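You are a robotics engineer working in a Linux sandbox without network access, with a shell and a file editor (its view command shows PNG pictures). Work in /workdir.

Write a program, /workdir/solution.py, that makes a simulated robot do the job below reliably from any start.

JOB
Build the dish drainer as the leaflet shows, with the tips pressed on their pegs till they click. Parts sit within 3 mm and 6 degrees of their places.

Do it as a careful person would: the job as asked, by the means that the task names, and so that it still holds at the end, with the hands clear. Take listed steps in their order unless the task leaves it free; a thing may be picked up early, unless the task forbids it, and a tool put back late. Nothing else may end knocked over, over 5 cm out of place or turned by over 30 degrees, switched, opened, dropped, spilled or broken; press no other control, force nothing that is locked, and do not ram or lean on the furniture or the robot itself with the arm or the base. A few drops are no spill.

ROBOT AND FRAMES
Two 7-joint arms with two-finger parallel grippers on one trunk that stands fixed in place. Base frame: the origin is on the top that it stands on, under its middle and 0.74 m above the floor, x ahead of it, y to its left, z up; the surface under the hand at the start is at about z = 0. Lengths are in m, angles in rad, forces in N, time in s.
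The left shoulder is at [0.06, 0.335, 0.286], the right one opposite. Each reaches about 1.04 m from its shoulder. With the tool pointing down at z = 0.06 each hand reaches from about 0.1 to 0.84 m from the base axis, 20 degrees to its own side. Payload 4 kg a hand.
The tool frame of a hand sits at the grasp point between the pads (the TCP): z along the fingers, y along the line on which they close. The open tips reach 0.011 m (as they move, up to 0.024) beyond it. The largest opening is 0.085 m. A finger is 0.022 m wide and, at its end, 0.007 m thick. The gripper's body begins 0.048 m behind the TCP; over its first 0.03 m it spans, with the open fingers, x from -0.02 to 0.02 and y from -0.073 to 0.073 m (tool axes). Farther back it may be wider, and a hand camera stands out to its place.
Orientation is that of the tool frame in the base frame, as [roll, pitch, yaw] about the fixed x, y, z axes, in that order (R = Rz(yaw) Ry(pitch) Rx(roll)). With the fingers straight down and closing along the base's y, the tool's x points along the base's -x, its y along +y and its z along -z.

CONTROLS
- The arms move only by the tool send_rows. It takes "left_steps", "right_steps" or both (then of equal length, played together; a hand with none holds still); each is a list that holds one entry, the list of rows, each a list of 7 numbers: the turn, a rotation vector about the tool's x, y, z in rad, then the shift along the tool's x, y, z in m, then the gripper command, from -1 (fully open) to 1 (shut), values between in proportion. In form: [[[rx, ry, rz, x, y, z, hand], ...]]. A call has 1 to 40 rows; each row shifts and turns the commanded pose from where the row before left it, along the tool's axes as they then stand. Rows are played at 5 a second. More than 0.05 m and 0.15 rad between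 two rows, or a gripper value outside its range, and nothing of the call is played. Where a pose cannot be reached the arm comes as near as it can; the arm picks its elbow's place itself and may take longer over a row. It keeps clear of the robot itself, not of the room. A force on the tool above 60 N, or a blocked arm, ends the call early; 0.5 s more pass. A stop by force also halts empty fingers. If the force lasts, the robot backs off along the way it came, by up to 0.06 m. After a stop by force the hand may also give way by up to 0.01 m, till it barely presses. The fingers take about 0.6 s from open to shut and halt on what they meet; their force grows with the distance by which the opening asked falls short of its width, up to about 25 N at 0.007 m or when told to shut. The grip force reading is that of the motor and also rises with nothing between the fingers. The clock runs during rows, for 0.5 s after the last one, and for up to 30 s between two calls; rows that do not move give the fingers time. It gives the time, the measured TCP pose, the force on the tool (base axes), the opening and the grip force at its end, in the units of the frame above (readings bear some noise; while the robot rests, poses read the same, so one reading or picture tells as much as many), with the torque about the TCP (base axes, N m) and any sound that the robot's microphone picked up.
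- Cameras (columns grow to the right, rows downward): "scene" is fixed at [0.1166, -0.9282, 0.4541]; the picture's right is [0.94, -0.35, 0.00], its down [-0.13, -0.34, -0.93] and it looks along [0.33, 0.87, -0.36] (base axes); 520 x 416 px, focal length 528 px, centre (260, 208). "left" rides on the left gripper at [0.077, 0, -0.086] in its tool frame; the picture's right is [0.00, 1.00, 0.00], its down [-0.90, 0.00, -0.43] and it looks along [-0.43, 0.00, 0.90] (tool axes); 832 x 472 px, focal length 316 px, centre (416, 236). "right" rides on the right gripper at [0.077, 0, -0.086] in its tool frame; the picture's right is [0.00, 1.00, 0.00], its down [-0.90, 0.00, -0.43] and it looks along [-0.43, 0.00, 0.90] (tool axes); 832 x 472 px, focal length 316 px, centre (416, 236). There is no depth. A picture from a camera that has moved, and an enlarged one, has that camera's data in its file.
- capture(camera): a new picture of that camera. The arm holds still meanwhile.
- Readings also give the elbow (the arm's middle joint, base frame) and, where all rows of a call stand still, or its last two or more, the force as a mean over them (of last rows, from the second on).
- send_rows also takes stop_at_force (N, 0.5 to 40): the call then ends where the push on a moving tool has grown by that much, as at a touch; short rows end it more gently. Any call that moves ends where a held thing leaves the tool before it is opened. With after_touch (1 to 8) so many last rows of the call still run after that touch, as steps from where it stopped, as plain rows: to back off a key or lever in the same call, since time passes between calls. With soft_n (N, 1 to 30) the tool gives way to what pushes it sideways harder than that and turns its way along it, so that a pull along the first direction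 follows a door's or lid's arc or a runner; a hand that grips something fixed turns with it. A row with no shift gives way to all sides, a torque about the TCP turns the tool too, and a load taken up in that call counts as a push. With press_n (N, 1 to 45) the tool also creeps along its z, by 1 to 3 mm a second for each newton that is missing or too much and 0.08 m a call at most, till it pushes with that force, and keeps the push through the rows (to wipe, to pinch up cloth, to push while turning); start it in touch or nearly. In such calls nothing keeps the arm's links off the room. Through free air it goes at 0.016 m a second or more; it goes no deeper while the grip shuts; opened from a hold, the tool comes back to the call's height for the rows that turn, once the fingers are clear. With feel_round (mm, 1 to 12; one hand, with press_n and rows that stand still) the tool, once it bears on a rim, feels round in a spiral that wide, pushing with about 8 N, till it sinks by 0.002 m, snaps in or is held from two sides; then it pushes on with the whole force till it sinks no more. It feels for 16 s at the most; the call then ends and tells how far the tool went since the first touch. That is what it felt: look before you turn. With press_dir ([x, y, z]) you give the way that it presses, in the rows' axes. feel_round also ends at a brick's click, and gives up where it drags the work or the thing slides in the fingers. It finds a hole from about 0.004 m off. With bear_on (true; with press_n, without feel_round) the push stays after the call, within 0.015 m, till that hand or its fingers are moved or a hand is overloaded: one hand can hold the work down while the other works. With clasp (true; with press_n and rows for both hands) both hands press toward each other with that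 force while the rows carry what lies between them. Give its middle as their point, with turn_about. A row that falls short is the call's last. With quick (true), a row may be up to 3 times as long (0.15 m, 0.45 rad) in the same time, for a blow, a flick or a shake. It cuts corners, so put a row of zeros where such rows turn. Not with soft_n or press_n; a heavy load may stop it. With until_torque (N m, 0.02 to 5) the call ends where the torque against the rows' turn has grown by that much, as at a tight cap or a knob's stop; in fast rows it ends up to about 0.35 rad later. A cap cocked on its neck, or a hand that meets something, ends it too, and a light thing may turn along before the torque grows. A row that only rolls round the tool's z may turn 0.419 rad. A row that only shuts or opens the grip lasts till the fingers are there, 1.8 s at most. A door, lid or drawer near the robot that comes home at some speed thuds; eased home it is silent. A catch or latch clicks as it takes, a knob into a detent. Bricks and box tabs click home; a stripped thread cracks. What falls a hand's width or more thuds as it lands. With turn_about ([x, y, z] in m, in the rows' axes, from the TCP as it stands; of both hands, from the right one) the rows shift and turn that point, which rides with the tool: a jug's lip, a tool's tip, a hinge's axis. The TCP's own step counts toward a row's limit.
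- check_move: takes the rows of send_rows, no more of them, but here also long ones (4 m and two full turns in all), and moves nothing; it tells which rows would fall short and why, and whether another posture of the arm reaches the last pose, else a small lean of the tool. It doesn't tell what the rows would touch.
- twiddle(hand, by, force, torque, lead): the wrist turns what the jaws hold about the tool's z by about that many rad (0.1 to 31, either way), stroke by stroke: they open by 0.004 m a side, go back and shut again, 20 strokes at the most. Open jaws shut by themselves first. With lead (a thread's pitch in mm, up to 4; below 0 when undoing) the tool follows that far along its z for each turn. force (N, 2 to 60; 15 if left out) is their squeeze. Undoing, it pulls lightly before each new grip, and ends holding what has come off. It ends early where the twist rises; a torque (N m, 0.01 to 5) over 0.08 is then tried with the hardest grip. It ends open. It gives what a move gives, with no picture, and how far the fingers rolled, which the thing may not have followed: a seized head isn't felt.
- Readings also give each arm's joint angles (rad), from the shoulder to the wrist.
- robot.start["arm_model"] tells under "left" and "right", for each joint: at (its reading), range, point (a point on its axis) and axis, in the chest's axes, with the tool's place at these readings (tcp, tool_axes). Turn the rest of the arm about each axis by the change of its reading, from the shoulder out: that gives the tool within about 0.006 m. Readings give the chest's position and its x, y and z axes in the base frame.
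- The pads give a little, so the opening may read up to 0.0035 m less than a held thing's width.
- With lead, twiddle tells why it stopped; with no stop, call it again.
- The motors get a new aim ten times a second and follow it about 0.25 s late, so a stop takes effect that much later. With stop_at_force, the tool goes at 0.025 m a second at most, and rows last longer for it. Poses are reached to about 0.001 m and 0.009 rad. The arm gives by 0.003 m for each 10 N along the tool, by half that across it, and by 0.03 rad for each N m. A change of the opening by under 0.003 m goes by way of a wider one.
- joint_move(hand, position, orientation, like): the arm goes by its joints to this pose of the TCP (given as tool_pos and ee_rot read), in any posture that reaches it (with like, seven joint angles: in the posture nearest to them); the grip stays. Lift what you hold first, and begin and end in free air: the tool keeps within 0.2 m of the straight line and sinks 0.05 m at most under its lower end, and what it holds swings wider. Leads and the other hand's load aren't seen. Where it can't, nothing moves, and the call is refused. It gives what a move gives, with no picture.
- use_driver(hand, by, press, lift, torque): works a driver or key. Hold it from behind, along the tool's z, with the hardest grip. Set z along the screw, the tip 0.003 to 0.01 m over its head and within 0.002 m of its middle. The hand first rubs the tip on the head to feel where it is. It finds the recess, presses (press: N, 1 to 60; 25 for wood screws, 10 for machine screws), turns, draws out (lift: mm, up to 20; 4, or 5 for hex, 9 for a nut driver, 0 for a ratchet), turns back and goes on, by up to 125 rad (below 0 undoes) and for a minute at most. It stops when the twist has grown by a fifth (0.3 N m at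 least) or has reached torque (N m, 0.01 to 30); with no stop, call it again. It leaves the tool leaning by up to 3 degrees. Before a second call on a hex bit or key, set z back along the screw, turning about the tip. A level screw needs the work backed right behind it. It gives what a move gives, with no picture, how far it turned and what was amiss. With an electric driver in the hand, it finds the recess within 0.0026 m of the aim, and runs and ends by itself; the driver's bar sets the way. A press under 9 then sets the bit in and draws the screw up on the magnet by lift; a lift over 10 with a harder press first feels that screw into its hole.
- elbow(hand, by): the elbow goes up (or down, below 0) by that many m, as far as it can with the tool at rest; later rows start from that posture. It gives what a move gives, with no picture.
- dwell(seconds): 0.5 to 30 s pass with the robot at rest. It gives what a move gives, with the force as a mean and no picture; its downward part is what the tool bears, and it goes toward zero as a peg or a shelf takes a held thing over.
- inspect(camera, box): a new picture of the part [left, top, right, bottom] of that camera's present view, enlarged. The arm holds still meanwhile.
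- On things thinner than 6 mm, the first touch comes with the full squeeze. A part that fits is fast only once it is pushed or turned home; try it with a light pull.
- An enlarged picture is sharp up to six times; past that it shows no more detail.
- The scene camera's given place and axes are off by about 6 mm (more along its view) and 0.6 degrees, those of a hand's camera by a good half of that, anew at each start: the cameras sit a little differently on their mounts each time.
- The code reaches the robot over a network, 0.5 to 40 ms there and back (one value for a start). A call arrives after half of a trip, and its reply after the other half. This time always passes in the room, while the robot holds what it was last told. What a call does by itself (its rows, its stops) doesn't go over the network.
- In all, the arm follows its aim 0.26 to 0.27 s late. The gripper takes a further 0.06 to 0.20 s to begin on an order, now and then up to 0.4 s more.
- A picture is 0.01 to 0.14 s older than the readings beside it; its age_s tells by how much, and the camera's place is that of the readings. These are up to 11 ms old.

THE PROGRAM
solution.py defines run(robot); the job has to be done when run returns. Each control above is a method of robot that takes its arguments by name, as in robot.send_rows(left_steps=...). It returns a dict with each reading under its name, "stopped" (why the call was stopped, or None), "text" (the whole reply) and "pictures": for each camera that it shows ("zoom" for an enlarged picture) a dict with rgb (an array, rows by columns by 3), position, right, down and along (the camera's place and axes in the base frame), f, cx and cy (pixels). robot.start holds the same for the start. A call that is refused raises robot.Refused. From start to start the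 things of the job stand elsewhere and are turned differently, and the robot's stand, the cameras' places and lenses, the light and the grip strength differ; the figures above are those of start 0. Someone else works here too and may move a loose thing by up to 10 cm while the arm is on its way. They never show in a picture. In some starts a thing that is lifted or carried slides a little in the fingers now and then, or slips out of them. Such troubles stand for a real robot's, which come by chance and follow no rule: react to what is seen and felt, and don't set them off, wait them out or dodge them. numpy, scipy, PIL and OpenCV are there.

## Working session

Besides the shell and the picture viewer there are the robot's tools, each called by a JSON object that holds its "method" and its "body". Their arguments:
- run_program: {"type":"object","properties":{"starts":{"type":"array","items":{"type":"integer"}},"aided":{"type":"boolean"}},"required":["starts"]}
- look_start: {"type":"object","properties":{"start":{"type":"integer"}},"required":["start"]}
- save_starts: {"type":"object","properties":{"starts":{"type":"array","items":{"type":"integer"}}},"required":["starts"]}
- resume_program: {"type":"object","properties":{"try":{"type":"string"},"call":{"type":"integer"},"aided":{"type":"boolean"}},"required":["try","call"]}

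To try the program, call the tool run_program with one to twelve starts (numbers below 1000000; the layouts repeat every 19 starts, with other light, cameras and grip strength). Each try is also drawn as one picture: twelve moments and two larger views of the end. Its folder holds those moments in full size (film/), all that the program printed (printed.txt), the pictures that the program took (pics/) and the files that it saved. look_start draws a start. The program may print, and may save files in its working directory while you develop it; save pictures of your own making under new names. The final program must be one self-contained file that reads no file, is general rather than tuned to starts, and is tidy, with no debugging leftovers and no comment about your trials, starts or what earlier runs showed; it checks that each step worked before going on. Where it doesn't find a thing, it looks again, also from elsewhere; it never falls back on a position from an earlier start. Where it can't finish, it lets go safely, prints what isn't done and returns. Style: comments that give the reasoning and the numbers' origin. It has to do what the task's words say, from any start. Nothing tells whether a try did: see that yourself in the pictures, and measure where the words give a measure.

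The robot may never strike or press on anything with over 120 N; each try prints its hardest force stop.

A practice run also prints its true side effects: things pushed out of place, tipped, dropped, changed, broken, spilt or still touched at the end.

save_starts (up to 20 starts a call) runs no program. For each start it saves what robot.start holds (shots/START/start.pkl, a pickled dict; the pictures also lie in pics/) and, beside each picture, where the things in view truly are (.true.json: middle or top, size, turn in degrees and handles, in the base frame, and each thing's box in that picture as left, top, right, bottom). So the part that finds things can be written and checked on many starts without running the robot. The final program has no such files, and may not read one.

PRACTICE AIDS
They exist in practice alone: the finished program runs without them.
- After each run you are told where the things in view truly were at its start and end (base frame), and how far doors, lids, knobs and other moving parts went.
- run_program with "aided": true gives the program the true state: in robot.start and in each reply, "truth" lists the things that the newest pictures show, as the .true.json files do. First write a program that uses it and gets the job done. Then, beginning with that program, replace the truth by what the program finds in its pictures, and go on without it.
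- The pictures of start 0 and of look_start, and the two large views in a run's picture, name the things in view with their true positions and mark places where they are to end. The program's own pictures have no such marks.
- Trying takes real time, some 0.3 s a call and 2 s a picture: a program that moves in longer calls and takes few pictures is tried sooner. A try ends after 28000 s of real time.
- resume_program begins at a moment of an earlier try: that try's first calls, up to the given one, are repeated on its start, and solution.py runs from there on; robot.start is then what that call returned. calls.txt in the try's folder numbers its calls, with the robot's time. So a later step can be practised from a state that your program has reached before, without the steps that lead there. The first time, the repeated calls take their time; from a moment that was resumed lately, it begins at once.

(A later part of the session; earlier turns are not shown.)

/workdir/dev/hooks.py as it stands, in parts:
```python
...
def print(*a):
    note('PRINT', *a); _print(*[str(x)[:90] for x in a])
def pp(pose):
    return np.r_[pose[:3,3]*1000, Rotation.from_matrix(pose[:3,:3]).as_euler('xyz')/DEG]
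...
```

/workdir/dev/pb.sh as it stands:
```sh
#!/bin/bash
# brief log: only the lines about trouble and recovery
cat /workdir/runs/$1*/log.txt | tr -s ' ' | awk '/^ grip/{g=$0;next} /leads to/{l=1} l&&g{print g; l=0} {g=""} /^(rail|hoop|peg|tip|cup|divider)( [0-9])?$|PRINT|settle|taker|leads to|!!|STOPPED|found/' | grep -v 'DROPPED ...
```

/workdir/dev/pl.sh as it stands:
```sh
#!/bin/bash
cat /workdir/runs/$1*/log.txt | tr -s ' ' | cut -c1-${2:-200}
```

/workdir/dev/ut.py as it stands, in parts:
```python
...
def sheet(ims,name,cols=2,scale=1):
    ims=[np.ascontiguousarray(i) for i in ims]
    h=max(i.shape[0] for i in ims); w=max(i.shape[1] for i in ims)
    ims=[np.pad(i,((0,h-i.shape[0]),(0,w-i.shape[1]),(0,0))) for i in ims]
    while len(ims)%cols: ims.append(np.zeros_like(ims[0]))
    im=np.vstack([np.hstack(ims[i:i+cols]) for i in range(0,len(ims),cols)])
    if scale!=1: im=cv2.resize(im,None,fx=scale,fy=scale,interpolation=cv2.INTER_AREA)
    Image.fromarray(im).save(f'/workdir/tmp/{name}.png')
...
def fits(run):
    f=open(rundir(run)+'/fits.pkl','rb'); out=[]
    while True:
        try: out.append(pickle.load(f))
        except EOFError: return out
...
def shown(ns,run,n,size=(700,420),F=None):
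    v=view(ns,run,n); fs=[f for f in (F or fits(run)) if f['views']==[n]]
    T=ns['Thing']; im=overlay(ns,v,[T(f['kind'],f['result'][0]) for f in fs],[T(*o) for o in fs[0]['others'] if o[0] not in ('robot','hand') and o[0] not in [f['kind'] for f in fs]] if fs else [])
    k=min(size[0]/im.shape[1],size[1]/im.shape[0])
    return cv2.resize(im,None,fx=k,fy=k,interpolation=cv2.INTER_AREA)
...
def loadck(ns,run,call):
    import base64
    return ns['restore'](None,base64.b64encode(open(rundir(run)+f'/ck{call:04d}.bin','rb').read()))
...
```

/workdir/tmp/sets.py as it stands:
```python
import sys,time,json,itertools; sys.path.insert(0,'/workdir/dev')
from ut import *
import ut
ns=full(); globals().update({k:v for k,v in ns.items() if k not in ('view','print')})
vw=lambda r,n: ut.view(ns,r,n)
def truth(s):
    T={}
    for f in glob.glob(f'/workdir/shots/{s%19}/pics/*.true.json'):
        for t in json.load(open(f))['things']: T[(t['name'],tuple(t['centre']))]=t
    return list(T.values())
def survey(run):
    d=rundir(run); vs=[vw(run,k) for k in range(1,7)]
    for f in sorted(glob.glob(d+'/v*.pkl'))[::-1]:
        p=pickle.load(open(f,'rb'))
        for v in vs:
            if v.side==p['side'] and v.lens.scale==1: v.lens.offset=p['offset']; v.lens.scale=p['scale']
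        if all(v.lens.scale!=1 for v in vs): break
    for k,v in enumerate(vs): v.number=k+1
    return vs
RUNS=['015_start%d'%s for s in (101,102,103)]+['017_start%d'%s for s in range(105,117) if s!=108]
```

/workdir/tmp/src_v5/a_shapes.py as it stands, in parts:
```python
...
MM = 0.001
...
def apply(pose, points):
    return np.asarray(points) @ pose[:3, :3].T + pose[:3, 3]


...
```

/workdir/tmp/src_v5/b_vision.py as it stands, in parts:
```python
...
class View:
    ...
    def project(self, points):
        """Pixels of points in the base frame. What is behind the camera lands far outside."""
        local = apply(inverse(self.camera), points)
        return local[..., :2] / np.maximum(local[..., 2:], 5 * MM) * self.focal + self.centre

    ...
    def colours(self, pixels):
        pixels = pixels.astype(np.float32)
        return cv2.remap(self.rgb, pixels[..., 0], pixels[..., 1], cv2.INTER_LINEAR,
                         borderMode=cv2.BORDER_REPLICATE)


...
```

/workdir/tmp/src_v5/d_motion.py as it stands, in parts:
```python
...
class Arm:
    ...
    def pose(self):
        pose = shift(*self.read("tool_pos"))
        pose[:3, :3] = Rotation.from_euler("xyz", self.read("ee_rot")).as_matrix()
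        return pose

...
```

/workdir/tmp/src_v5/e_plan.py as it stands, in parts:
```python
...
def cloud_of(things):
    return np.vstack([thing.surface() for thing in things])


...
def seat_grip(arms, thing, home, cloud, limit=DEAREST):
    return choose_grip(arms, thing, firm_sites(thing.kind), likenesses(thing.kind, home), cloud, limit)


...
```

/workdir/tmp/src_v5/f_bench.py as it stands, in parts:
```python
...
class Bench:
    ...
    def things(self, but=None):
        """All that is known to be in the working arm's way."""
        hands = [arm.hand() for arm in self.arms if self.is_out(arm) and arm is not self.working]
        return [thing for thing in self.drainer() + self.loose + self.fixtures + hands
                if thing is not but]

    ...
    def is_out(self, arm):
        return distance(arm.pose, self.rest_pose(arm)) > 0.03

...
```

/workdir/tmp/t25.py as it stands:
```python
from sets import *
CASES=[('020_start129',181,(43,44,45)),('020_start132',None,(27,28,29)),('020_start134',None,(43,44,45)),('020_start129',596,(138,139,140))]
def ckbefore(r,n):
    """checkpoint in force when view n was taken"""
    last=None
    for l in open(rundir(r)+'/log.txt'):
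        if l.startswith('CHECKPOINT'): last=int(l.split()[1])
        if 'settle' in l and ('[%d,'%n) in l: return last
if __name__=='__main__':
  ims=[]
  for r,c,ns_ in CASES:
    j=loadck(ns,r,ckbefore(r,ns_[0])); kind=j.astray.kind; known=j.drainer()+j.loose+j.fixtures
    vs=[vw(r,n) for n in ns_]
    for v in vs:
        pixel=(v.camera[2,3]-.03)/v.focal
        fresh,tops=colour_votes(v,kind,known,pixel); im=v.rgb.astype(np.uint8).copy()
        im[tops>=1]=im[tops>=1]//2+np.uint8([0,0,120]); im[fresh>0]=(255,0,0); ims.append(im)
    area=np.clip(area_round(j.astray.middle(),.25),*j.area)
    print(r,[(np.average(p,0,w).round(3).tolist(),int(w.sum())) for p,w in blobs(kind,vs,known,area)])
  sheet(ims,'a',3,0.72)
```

View /workdir/tmp/b.png

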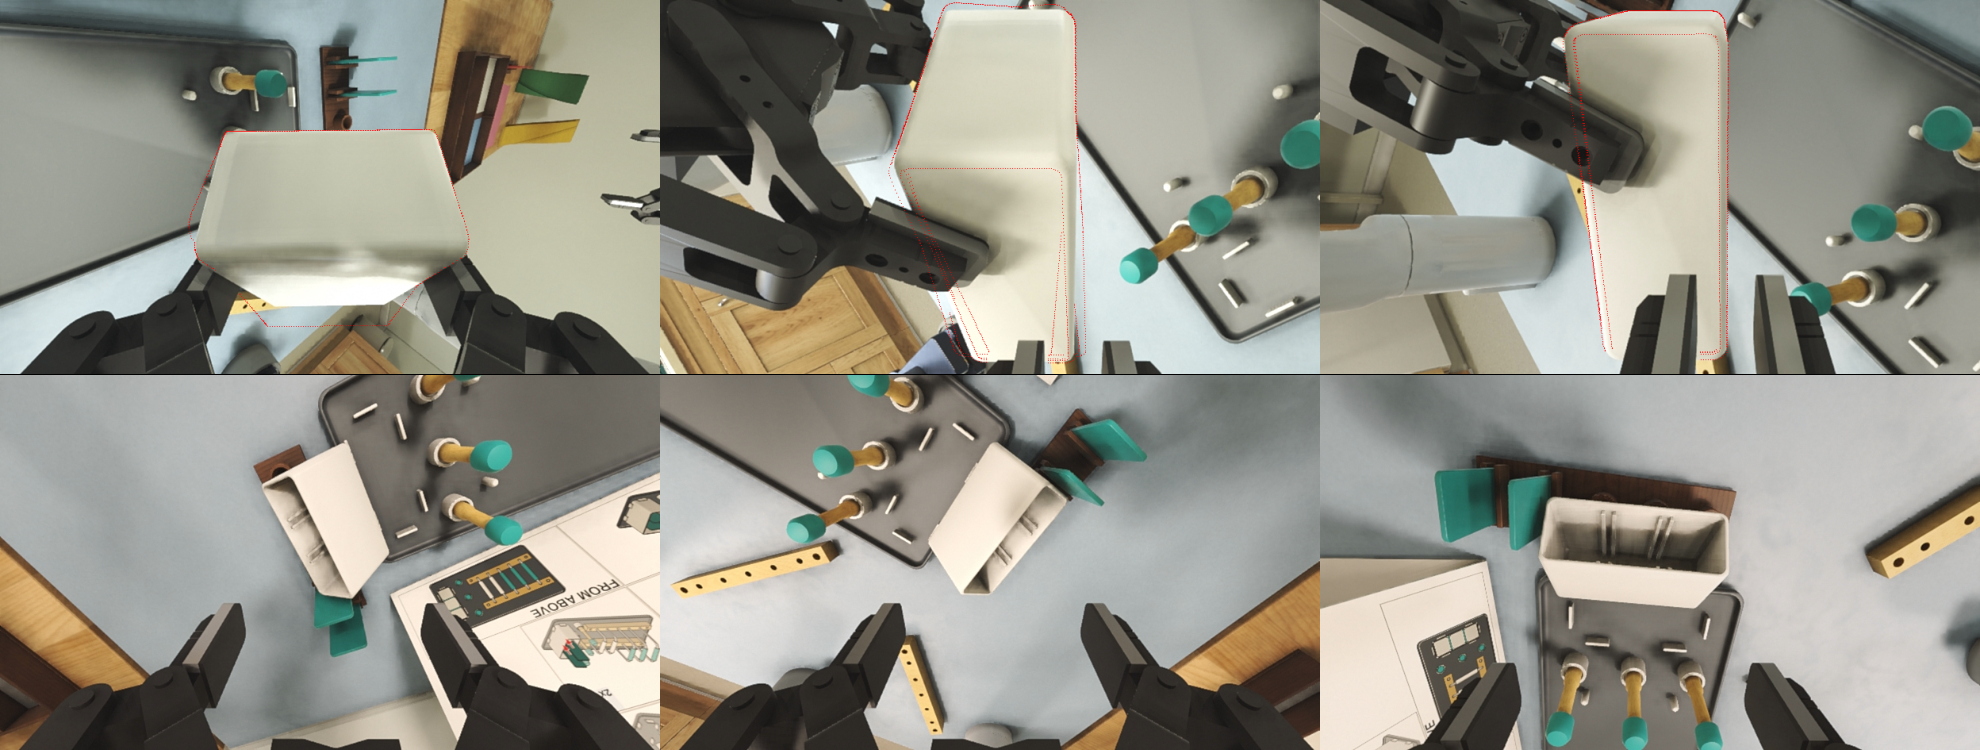

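```bash
cd /workdir; dev/pl.sh 020_start131 170 | awk '/^peg 3/,/^tip 1/' | head -24; echo; dev/pl.sh 020_start131 170 | awk '/^tip 1/,0' | head -24; echo; dev/pb.sh 020_start132 170 | awk '/^hoop/,0' | head -60
```

```text
peg 3
 grip right cost 0.82 site [ 0. 0. 85.] 24.0 0.0 [ 311.44 -256.07 100.74 -180. -0. 105.76] [ 352.94 -96.17 101.14 -180. 0. 135.08] 521.2
 by joints !! [-1.58 0.6 -1.5 1.53 0.15 1.61 1.65]
 pre-pick [-0.56 -0.14 -0. 0. -0. 0. ]
 there? [ 0.04 0.01 0. 0.01 -0.03 0.01] 0.99 0.91 0.08 55 
 there? [ 0.24 -0.01 -0.24 -0.01 0.07 -0.06] 1.0 0.77 0.11 56 
 closed 11.9 27.5 [-1.1 0.5 -0.2] [ 1.45 -0.52 -0.64]
 LET FALL at row 2 of 12
 DROPPED !! [352.95 -96.32 71.94 -0.21 -0.29 -45.13] 0.0 552.3
PRINT peg 3: it slipped out of the fingers
CHECKPOINT 270 trouble real 837
 settle peg [353.08 -96.37 53.01 -1.96 0.61 -45.14] 0.05 -0.06 low 52.72 False [57, 58, 59]
 settle peg [ 374.2 -246.98 15.29 -0.12 -84.35 -126.53] 1.0 0.99 low 7.33 False [60, 61, 62]
 leads to hand
 grip left cost 20.56 site [ 0. 0. 85.] 24.0 0.0 [ 420.29 -177.81 39.7 165. -5.65 53.34] [ 400. -15.77 259.38 -180. -45. -90. ] 584.8
 by joints !! [-1.56 0.78 -1.74 1.54 0.33 1.66 1.41]
 pre-pick [-0.12 0.83 0.11 0.04 0.01 0. ]
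 there? [0.59 0.02 0.2 0.01 0.05 0.02] 1.0 0.96 0.18 63 
 there? [ 0.44 0.2 0.16 0.03 -0.38 0.02] 0.97 0.9 0.15 64 
 closed 11.7 27.6 [0. 0.3 1.4] [-0.76 0.89 -1.21]
 held [ 0.16 -0.05 0.12 -0.14 0.11 0.23] 0.72 0.09 65 
PRINT peg 3: the other hand can't take it over
CHECKPOINT 308 trouble real 963
 held [-0.41 0.11 0.07 -0.05 -0.79 -0.13] 0.79 0.1 66 

tip 1
 held [-0.22 0.11 0.01 -0.02 -0.75 -0.1 ] 0.77 0.09 146 
 sink -2 3 -> [1.06 1.4 0.84] [-0.3 -0.3 1. ]
 settle peg [ 381.25 -247.84 16.26 69.53 -74.22 165.06] 1.0 0.97 low 8.32 False [147, 148, 149]
 settle peg [ 381.67 -248.11 15.85 68.77 -74.14 165.86] 0.99 0.99 low 7.9 False [150, 151, 152]
 grip right cost 0.15 site [ 0. 0. 12.] 33.0 0.0 [ 470.06 -445.05 26.43 180. -0. 75. ] [476.67 -95.47 120.51 180. 0. 150.06] 1554.3
 pre-pick [ 1.38 0.54 -0.12 -0. -0. -0. ]
 there? [ 0.08 -0.02 -0.07 -0.1 -0.34 0. ] 0.95 0.9 0.07 153 
 there? [-0.56 -0.2 -0.06 0.02 -0.06 -0. ] 0.13 0.07 0.08 154 !!
PRINT tip 1: it is not between the fingers
CHECKPOINT 731 trouble real 2189
PRINT time limit
PRINT done: peg 1 peg 2

hoop 4
 settle low hoop [419.4 -0.32 71.6 -1.8 -8.69 0.27] 0.13 0.17 low 64.06 False [27, 28, 29]
 settle low hoop [ 502.75 -41.82 -20.88 24.85 -11.35 -120.08] 0.2 0.16 low -31.09 True [30, 31, 32]
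 settle low hoop [523.17 46.1 102.77 164. -8.16 -91.96] 0.23 0.3 low 25.44 False [33, 34, 35]
 settle low hoop [ 387.56 340.79 67.36 -115.56 79.38 156.34] 0.46 0.0 low 10.82 True [36, 37, 38]
 settle low hoop [446.61 -5.04 -17.45 27.36 -0.16 55.84] 0.2 0.13 low -17.96 True [39, 40, 41]
 settle low hoop [ 481.79 -5.33 112.63 -178.43 -19.29 -97.1 ] 0.24 0.26 low 29.93 False [48, 49, 50]
 settle low hoop [285.81 311.06 -14.23 45.35 -16.29 59.65] 0.16 -0.06 low -29.22 True [51, 52, 53]
 settle low hoop [ 488.2 -363.32 61.28 -171.12 -63.73 129.61] 0.17 0.03 low -12.36 True [54, 55, 56]
 settle low hoop [ 338.58 331.35 60.03 -101.55 63.04 172.97] 0.38 0.03 low 7.4 False [57, 58, 59]
 by joints !! [ 2.46 -0.69 1.64 1.43 0.36 1.33 0.86]
 settle low hoop [ 483.07 -14.15 111.13 -179.25 -12.29 -96.29] 0.2 0.25 low 29.76 False [67, 68, 69]
 settle low hoop [ 337.51 232.81 78.82 163.41 63.22 -116.74] 0.17 -0.05 low 5.73 False [70, 71, 72]
 settle low hoop [ 486.9 -374.74 55.8 166.43 -70.43 143.51] 0.17 0.04 low -13.04 True [73, 74, 75]
 settle low hoop [ 313.45 -230.42 48.84 144.43 -67.79 102.16] 0.1 0.24 low -18.03 True [76, 77, 78]
PRINT hoop 4: the low hoop that is missing was not found
 leads to table
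 grip right cost 26.28 site [-50. 0. 38.] 18.0 0.0 [ 290.51 245.42 57.03 179.99 31.08 -178.34] [525. 290.2 23.26 180. -60. 90. ] 710.0
 there? [ 0.13 -0.07 0.13 0.54 -0.03 0.41] 0.69 0.15 0.2 80 !!
 held [-2.16 0.66 0.31 -3.35 0.35 -0.56] 0.59 0.26 81 !!
 settle low hoop [574.98 340.58 4.25 87.44 -0.4 0.21] 0.71 0.95 low 1.03 False [82, 83, 84]
 settle low hoop [575.09 340.92 4.29 87.75 -0.14 0.36] 0.64 0.92 low 0.85 False [85, 86, 87]
 leads to hand
 grip left cost 11.09 site [-50. 0. 38.] 18.0 0.0 [525.27 303.37 24.1 179.86 2.25 90.35] [350. 35.68 210.43 180. 45. 90. ] 807.8
 taker right cost 6.06 site [ 0. 0. 70.] [ 402.29 -9.52 226.05 -131.6 9.65 10.83] [417.63 2.24 90.3 180. 15. 0.57] 848.5
hoop 3
 settle tall hoop [ 422.7 36.3 71.34 -1.85 0.82 -177.29] 0.15 -0.02 low 70.79 False [97, 98, 99]
 settle tall hoop [478.53 242.74 18.69 -90.44 -16.82 93.42] 0.74 0.9 low 0.56 False [100, 101, 102]
 placed hoop 3 [-0.24 -0.22 -0.01 -1.5 0.19 0.38] miss 2.53 0.95 0.31 !!
hoop 2
 there? [-0.12 0.02 -0.01 0. 0.09 0.01] 0.36 0.21 0.31 109 !!
PRINT hoop 2: it is not where it was
 found full hoop holder with tall hoop (348 297 0 | 1 0 -87) 0.89
 settle tall hoop [ 419.72 67.69 73.13 4.44 5.17 -173.41] 0.11 -0.01 low 68.68 False [115, 116, 117]
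 settle tall hoop [386.44 220.94 20.82 -92.74 -18.47 92.72] 0.69 0.94 low -2.13 False [118, 119, 120]
 leads to table
 grip left cost 12.0 site [-50. 0. 50.] 13.0 0.0 [ 336.73 260.09 56.62 -159.41 25.75 12. ] [ 238.9 -56.16 27.16 -180. 30. -120. ] 1147.3
 held [-2. -0.43 -1.1 -7.02 6.13 -0.53] 0.55 0.4 123 !!
 settle tall hoop [173.28 -69.38 -2.18 86.66 4.53 150.7 ] 0.65 0.92 low -8.93 True [124, 125, 126]
 settle tall hoop [173.39 -69.55 -0.34 86.25 4.35 150.75] 0.6 0.93 low -6.91 True [127, 128, 129]
 settle tall hoop [173.18 -69.5 -3.1 84.68 6.12 151.13] 0.62 0.95 low -11.12 True [136, 137, 138]
 settle tall hoop [173.18 -69.64 0.12 87.44 3.57 150.81] 0.62 0.96 low -5.85 True [146, 147, 148]
PRINT hoop 2: the tall hoop that is missing was not found
PRINT hoop 2: there is none that a hand can get at
hoop 1
 settle tall hoop [478.64 243.18 15.97 -89.13 -17.58 94.01] 0.71 0.93 low -2.08 False [149, 150, 151]
 settle tall hoop [479.14 243.08 17.97 -89.97 -17.38 93.91] 0.76 0.92 low 0.05 False [152, 153, 154]
PRINT hoop 1: there is none that a hand can get at
 settle tall hoop [478.11 242.72 17.62 -90.77 -17.39 94.07] 0.71 0.92 low -1.47 False [155, 156, 157]
 settle tall hoop [478.92 243.09 18.12 -89.92 -17.73 94.01] 0.75 0.93 low -0.1 False [158, 159, 160]
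PRINT hoop 1: there is none that a hand can get at
hoop 5
PRINT time limit
PRINT done: rail 1 rail 2 hoop 4 hoop 3
```

```bash
cd /workdir/tmp; grep -n CHECKPOINT ../runs/020_start132/log.txt | tr '\n' ';' | cut -c1-900; python - <<'P'
from t25 import *
F=fits('020_start131')
ims=[shown(ns,'020_start131',n,(660,400),F) for n in (153,154)]+[cv2.resize(vw('020_start131',n).rgb.astype(np.uint8),(660,375)) for n in (152,)]
F=fits('020_start132')
ims+=[shown(ns,'020_start132',n,(660,400),F) for n in (109,80)]+[cv2.resize(vw('020_start132',n).rgb.astype(np.uint8),(660,375)) for n in (150,)]
sheet(ims,'b',3,1)
P
```

```text
11:CHECKPOINT 52 rail 1 real 271;27:CHECKPOINT 76 rail 2 real 339;46:CHECKPOINT 101 hoop 4 real 397;56:CHECKPOINT 119 trouble real 430;72:CHECKPOINT 308 trouble real 1036;103:CHECKPOINT 392 hoop 3 real 1310;113:CHECKPOINT 407 trouble real 1339;137:CHECKPOINT 468 hoop 2 real 1518;143:CHECKPOINT 473 trouble real 1543;153:CHECKPOINT 496 trouble real 1604;169:CHECKPOINT 626 trouble real 1970;171:CHECKPOINT 627 trouble real 1988;172:CHECKPOINT 627 hoop 1 real 1988;177:CHECKPOINT 648 trouble real 2090;181:CHECKPOINT 669 trouble real 2183;182:CHECKPOINT 669 hoop 5 real 2183;
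```

View /workdir/tmp/b.png

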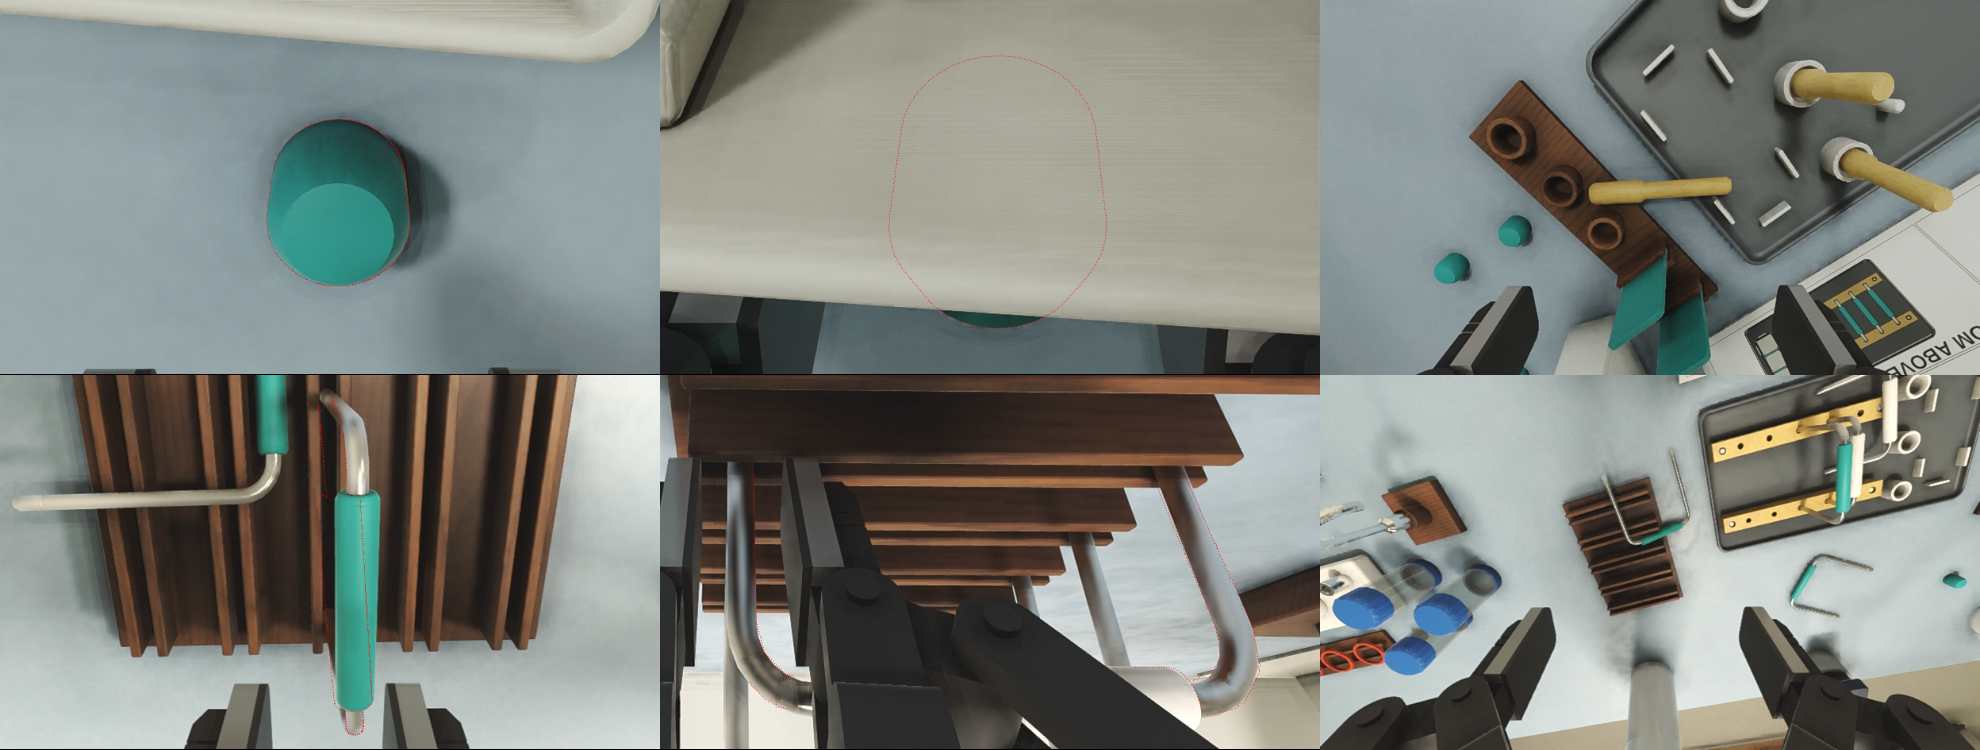

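```bash
cd /workdir/tmp; cat t13.py | head -40; python - <<'P'
from t25 import *
j=loadck(ns,'020_start132',308)
for t in j.loose+j.fixtures: print(t.kind,pp(t.pose).round(1))
seat=j.seats[2]; home=seat.pose(j.tray)
th=[t for t in j.loose if t.kind=='low hoop'][0]
print(j.working.side,[ (a.side,j.is_out(a),a.failed) for a in j.arms],[t.kind for t in j.things()])
g=seat_grip(j.arms,th,home,cloud_of(j.things(th))); print(g and g.cost)
j.take_over=lambda a:None
cloud=cloud_of([t for t in j.things(th) if t.kind!='hand'])
g=seat_grip(j.arms,th,home,cloud); print(g and g.cost)
P
```

```text
from world import *
LIE={'rail':[(90,0)],'peg':[(0,-90)],'tip':[(0,90),(0,90),(180,0)],'cup':[(90,0),(180,0),(0,90)],'divider':[(90,0)],'low hoop':[(90,0)],'tall hoop':[(90,0)]}
for r in sys.argv[1:]:
    job=world([x for x in RUNS if x.endswith(r)][0]); rng=np.random.default_rng(int(r)); job.is_out=lambda arm: False
    for seat in job.seats:
        g,d=job.next_grip(seat,[t for t in job.loose if t.kind==seat.kind]); th=g.thing; home=seat.pose(job.tray)
        if d!='seat': print(r,seat.name,'NORMAL PICK LEADS TO',d)
        if rng.random()<.55:
            for k in range(300):
                u=rng.random(); p=g.start[:3,3]*u+home[:3,3]*(1-u)+rng.normal(0,.04,3); a=LIE[seat.kind][rng.integers(len(LIE[seat.kind]))]
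                on=(np.abs(apply(inverse(job.tray.pose),p)[:2])<(.175,.1)).all()
                th.pose=shift(p[0],p[1],.0087*on)@turn(z=rng.uniform(0,6.3))@resting(seat.kind,turn(a[0]*DEG,a[1]*DEG))
                if seat.kind.endswith('hoop'): th.pose=th.pose@about(shift(z=.003),turn(x=-np.arcsin(3/HOOP_HEIGHT[seat.kind]))); th.pose=shift(z=.0087*on-th.corners()[:,2].min())@th.pose
                cl=cloud_of(job.things(th)); cl=cl[cl[:,2]>.0087*on+.0005]
                if KDTree(cl).query(th.surface())[0].min()>.004: break
            t0=time.time(); out=[]; pickle.dump((seat.name,[(t.kind,t.pose) for t in job.things(th)],th.pose),open(f'case_{r}_{seat.name.replace(" ","")}.pkl','wb'))
            for k in range(4):
                try: g,d=job.next_grip(seat,[th])
                except Trouble: out.append('NONE'); job.loose.append(th); break
                out.append(d+' '+desc(g))
                if d!='table': break
                th.pose=g.goal
            print(r,seat.name,a,'tray' if on else '',(p[:2]*1000).astype(int),round(time.time()-t0),'s',*out,sep='|',flush=True)
        job.loose.remove(th); th.pose=home; seat.part=th
low hoop [307.1 295.9   7.9   1.1   0.  -88.3]
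tall hoop [348.2 297.5   7.9  -1.4  -0.  -88.2]
tall hoop [391.3 299.4   8.   -0.8  -0.  -88.1]
tall hoop [432.6 301.1   8.   -1.1   0.  -87.8]
peg [ 289.6 -265.5    8.    -0.    -0.  -106.6]
peg [ 332.6 -278.6    8.    -0.    -0.  -106.6]
peg [ 375.4 -291.4    8.    -0.    -0.  -106.6]
divider [ 418.7 -303.7    8.    -1.3    0.  -106.3]
divider [ 461.4 -316.4    8.    -0.6    0.  -106.4]
cup [ 482.8 -453.     0.1    0.    -0.    42.4]
tip [ 267.9 -418.4    0.    -0.     0.     0. ]
tip [ 161.5 -227.     0.    -0.     0.    -0. ]
tip [ 601.2 -282.5    0.     0.    -0.    -0. ]
robot [0. 0. 0. 0. 0. 0.]
neighbour [415.8 -18.5   0.    0.    0.    0. ]
leaflet [559.6 -35.8   0.   -0.   -0.    0.2]
hoop holder [350.5 297.6  -0.   -0.   -0.  -87.9]
peg holder [ 375.7 -291.3    0.    -0.    -0.  -106.6]
right [('left', np.False_, []), ('right', np.True_, [])] ['tray', 'rail', 'rail', 'low hoop', 'tall hoop', 'tall hoop', 'tall hoop', 'peg', 'peg', 'peg', 'divider', 'divider', 'cup', 'tip', 'tip', 'tip', 'robot', 'neighbour', 'leaflet', 'hoop holder', 'peg holder']
None
None
```

```bash
cd /workdir/tmp; python - <<'P'
from t25 import *
j=loadck(ns,'020_start132',627)
ims=[]
def rect(v,pose,z,hx,hy,k=3.0):
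    xs,ys=np.meshgrid(np.arange(-hx,hx,1/k),np.arange(-hy,hy,1/k))
    P=apply(pose,np.stack([xs,ys,np.full_like(xs,z)],-1)*MM)
    im=(255*(v.colours(v.project(P))/255)**.6).astype(np.uint8).copy()
    for g in range(-120,121,10):
        if abs(g)<hy: cv2.line(im,(0,int((g+hy)*k)),(12 if g%50 else 30,int((g+hy)*k)),(255,0,0),1)
        if abs(g)<hx: cv2.line(im,(int((g+hx)*k),0),(int((g+hx)*k),12 if g%50 else 30),(255,0,0),1)
    return im
h=[t for t in j.fixtures if t.kind=='hoop holder'][0]; p=[t for t in j.fixtures if t.kind=='peg holder'][0]
for n in (149,150): ims.append(rect(vw('020_start132',n),h.pose,30,80,120))
j=loadck(ns,'020_start131',731); p=[t for t in j.fixtures if t.kind=='peg holder'][0]
for n in (152,151): ims.append(rect(vw('020_start131',n),p.pose,26,80,120))
sheet(ims,'b',4,1)
P
```

```text
(no output)
```

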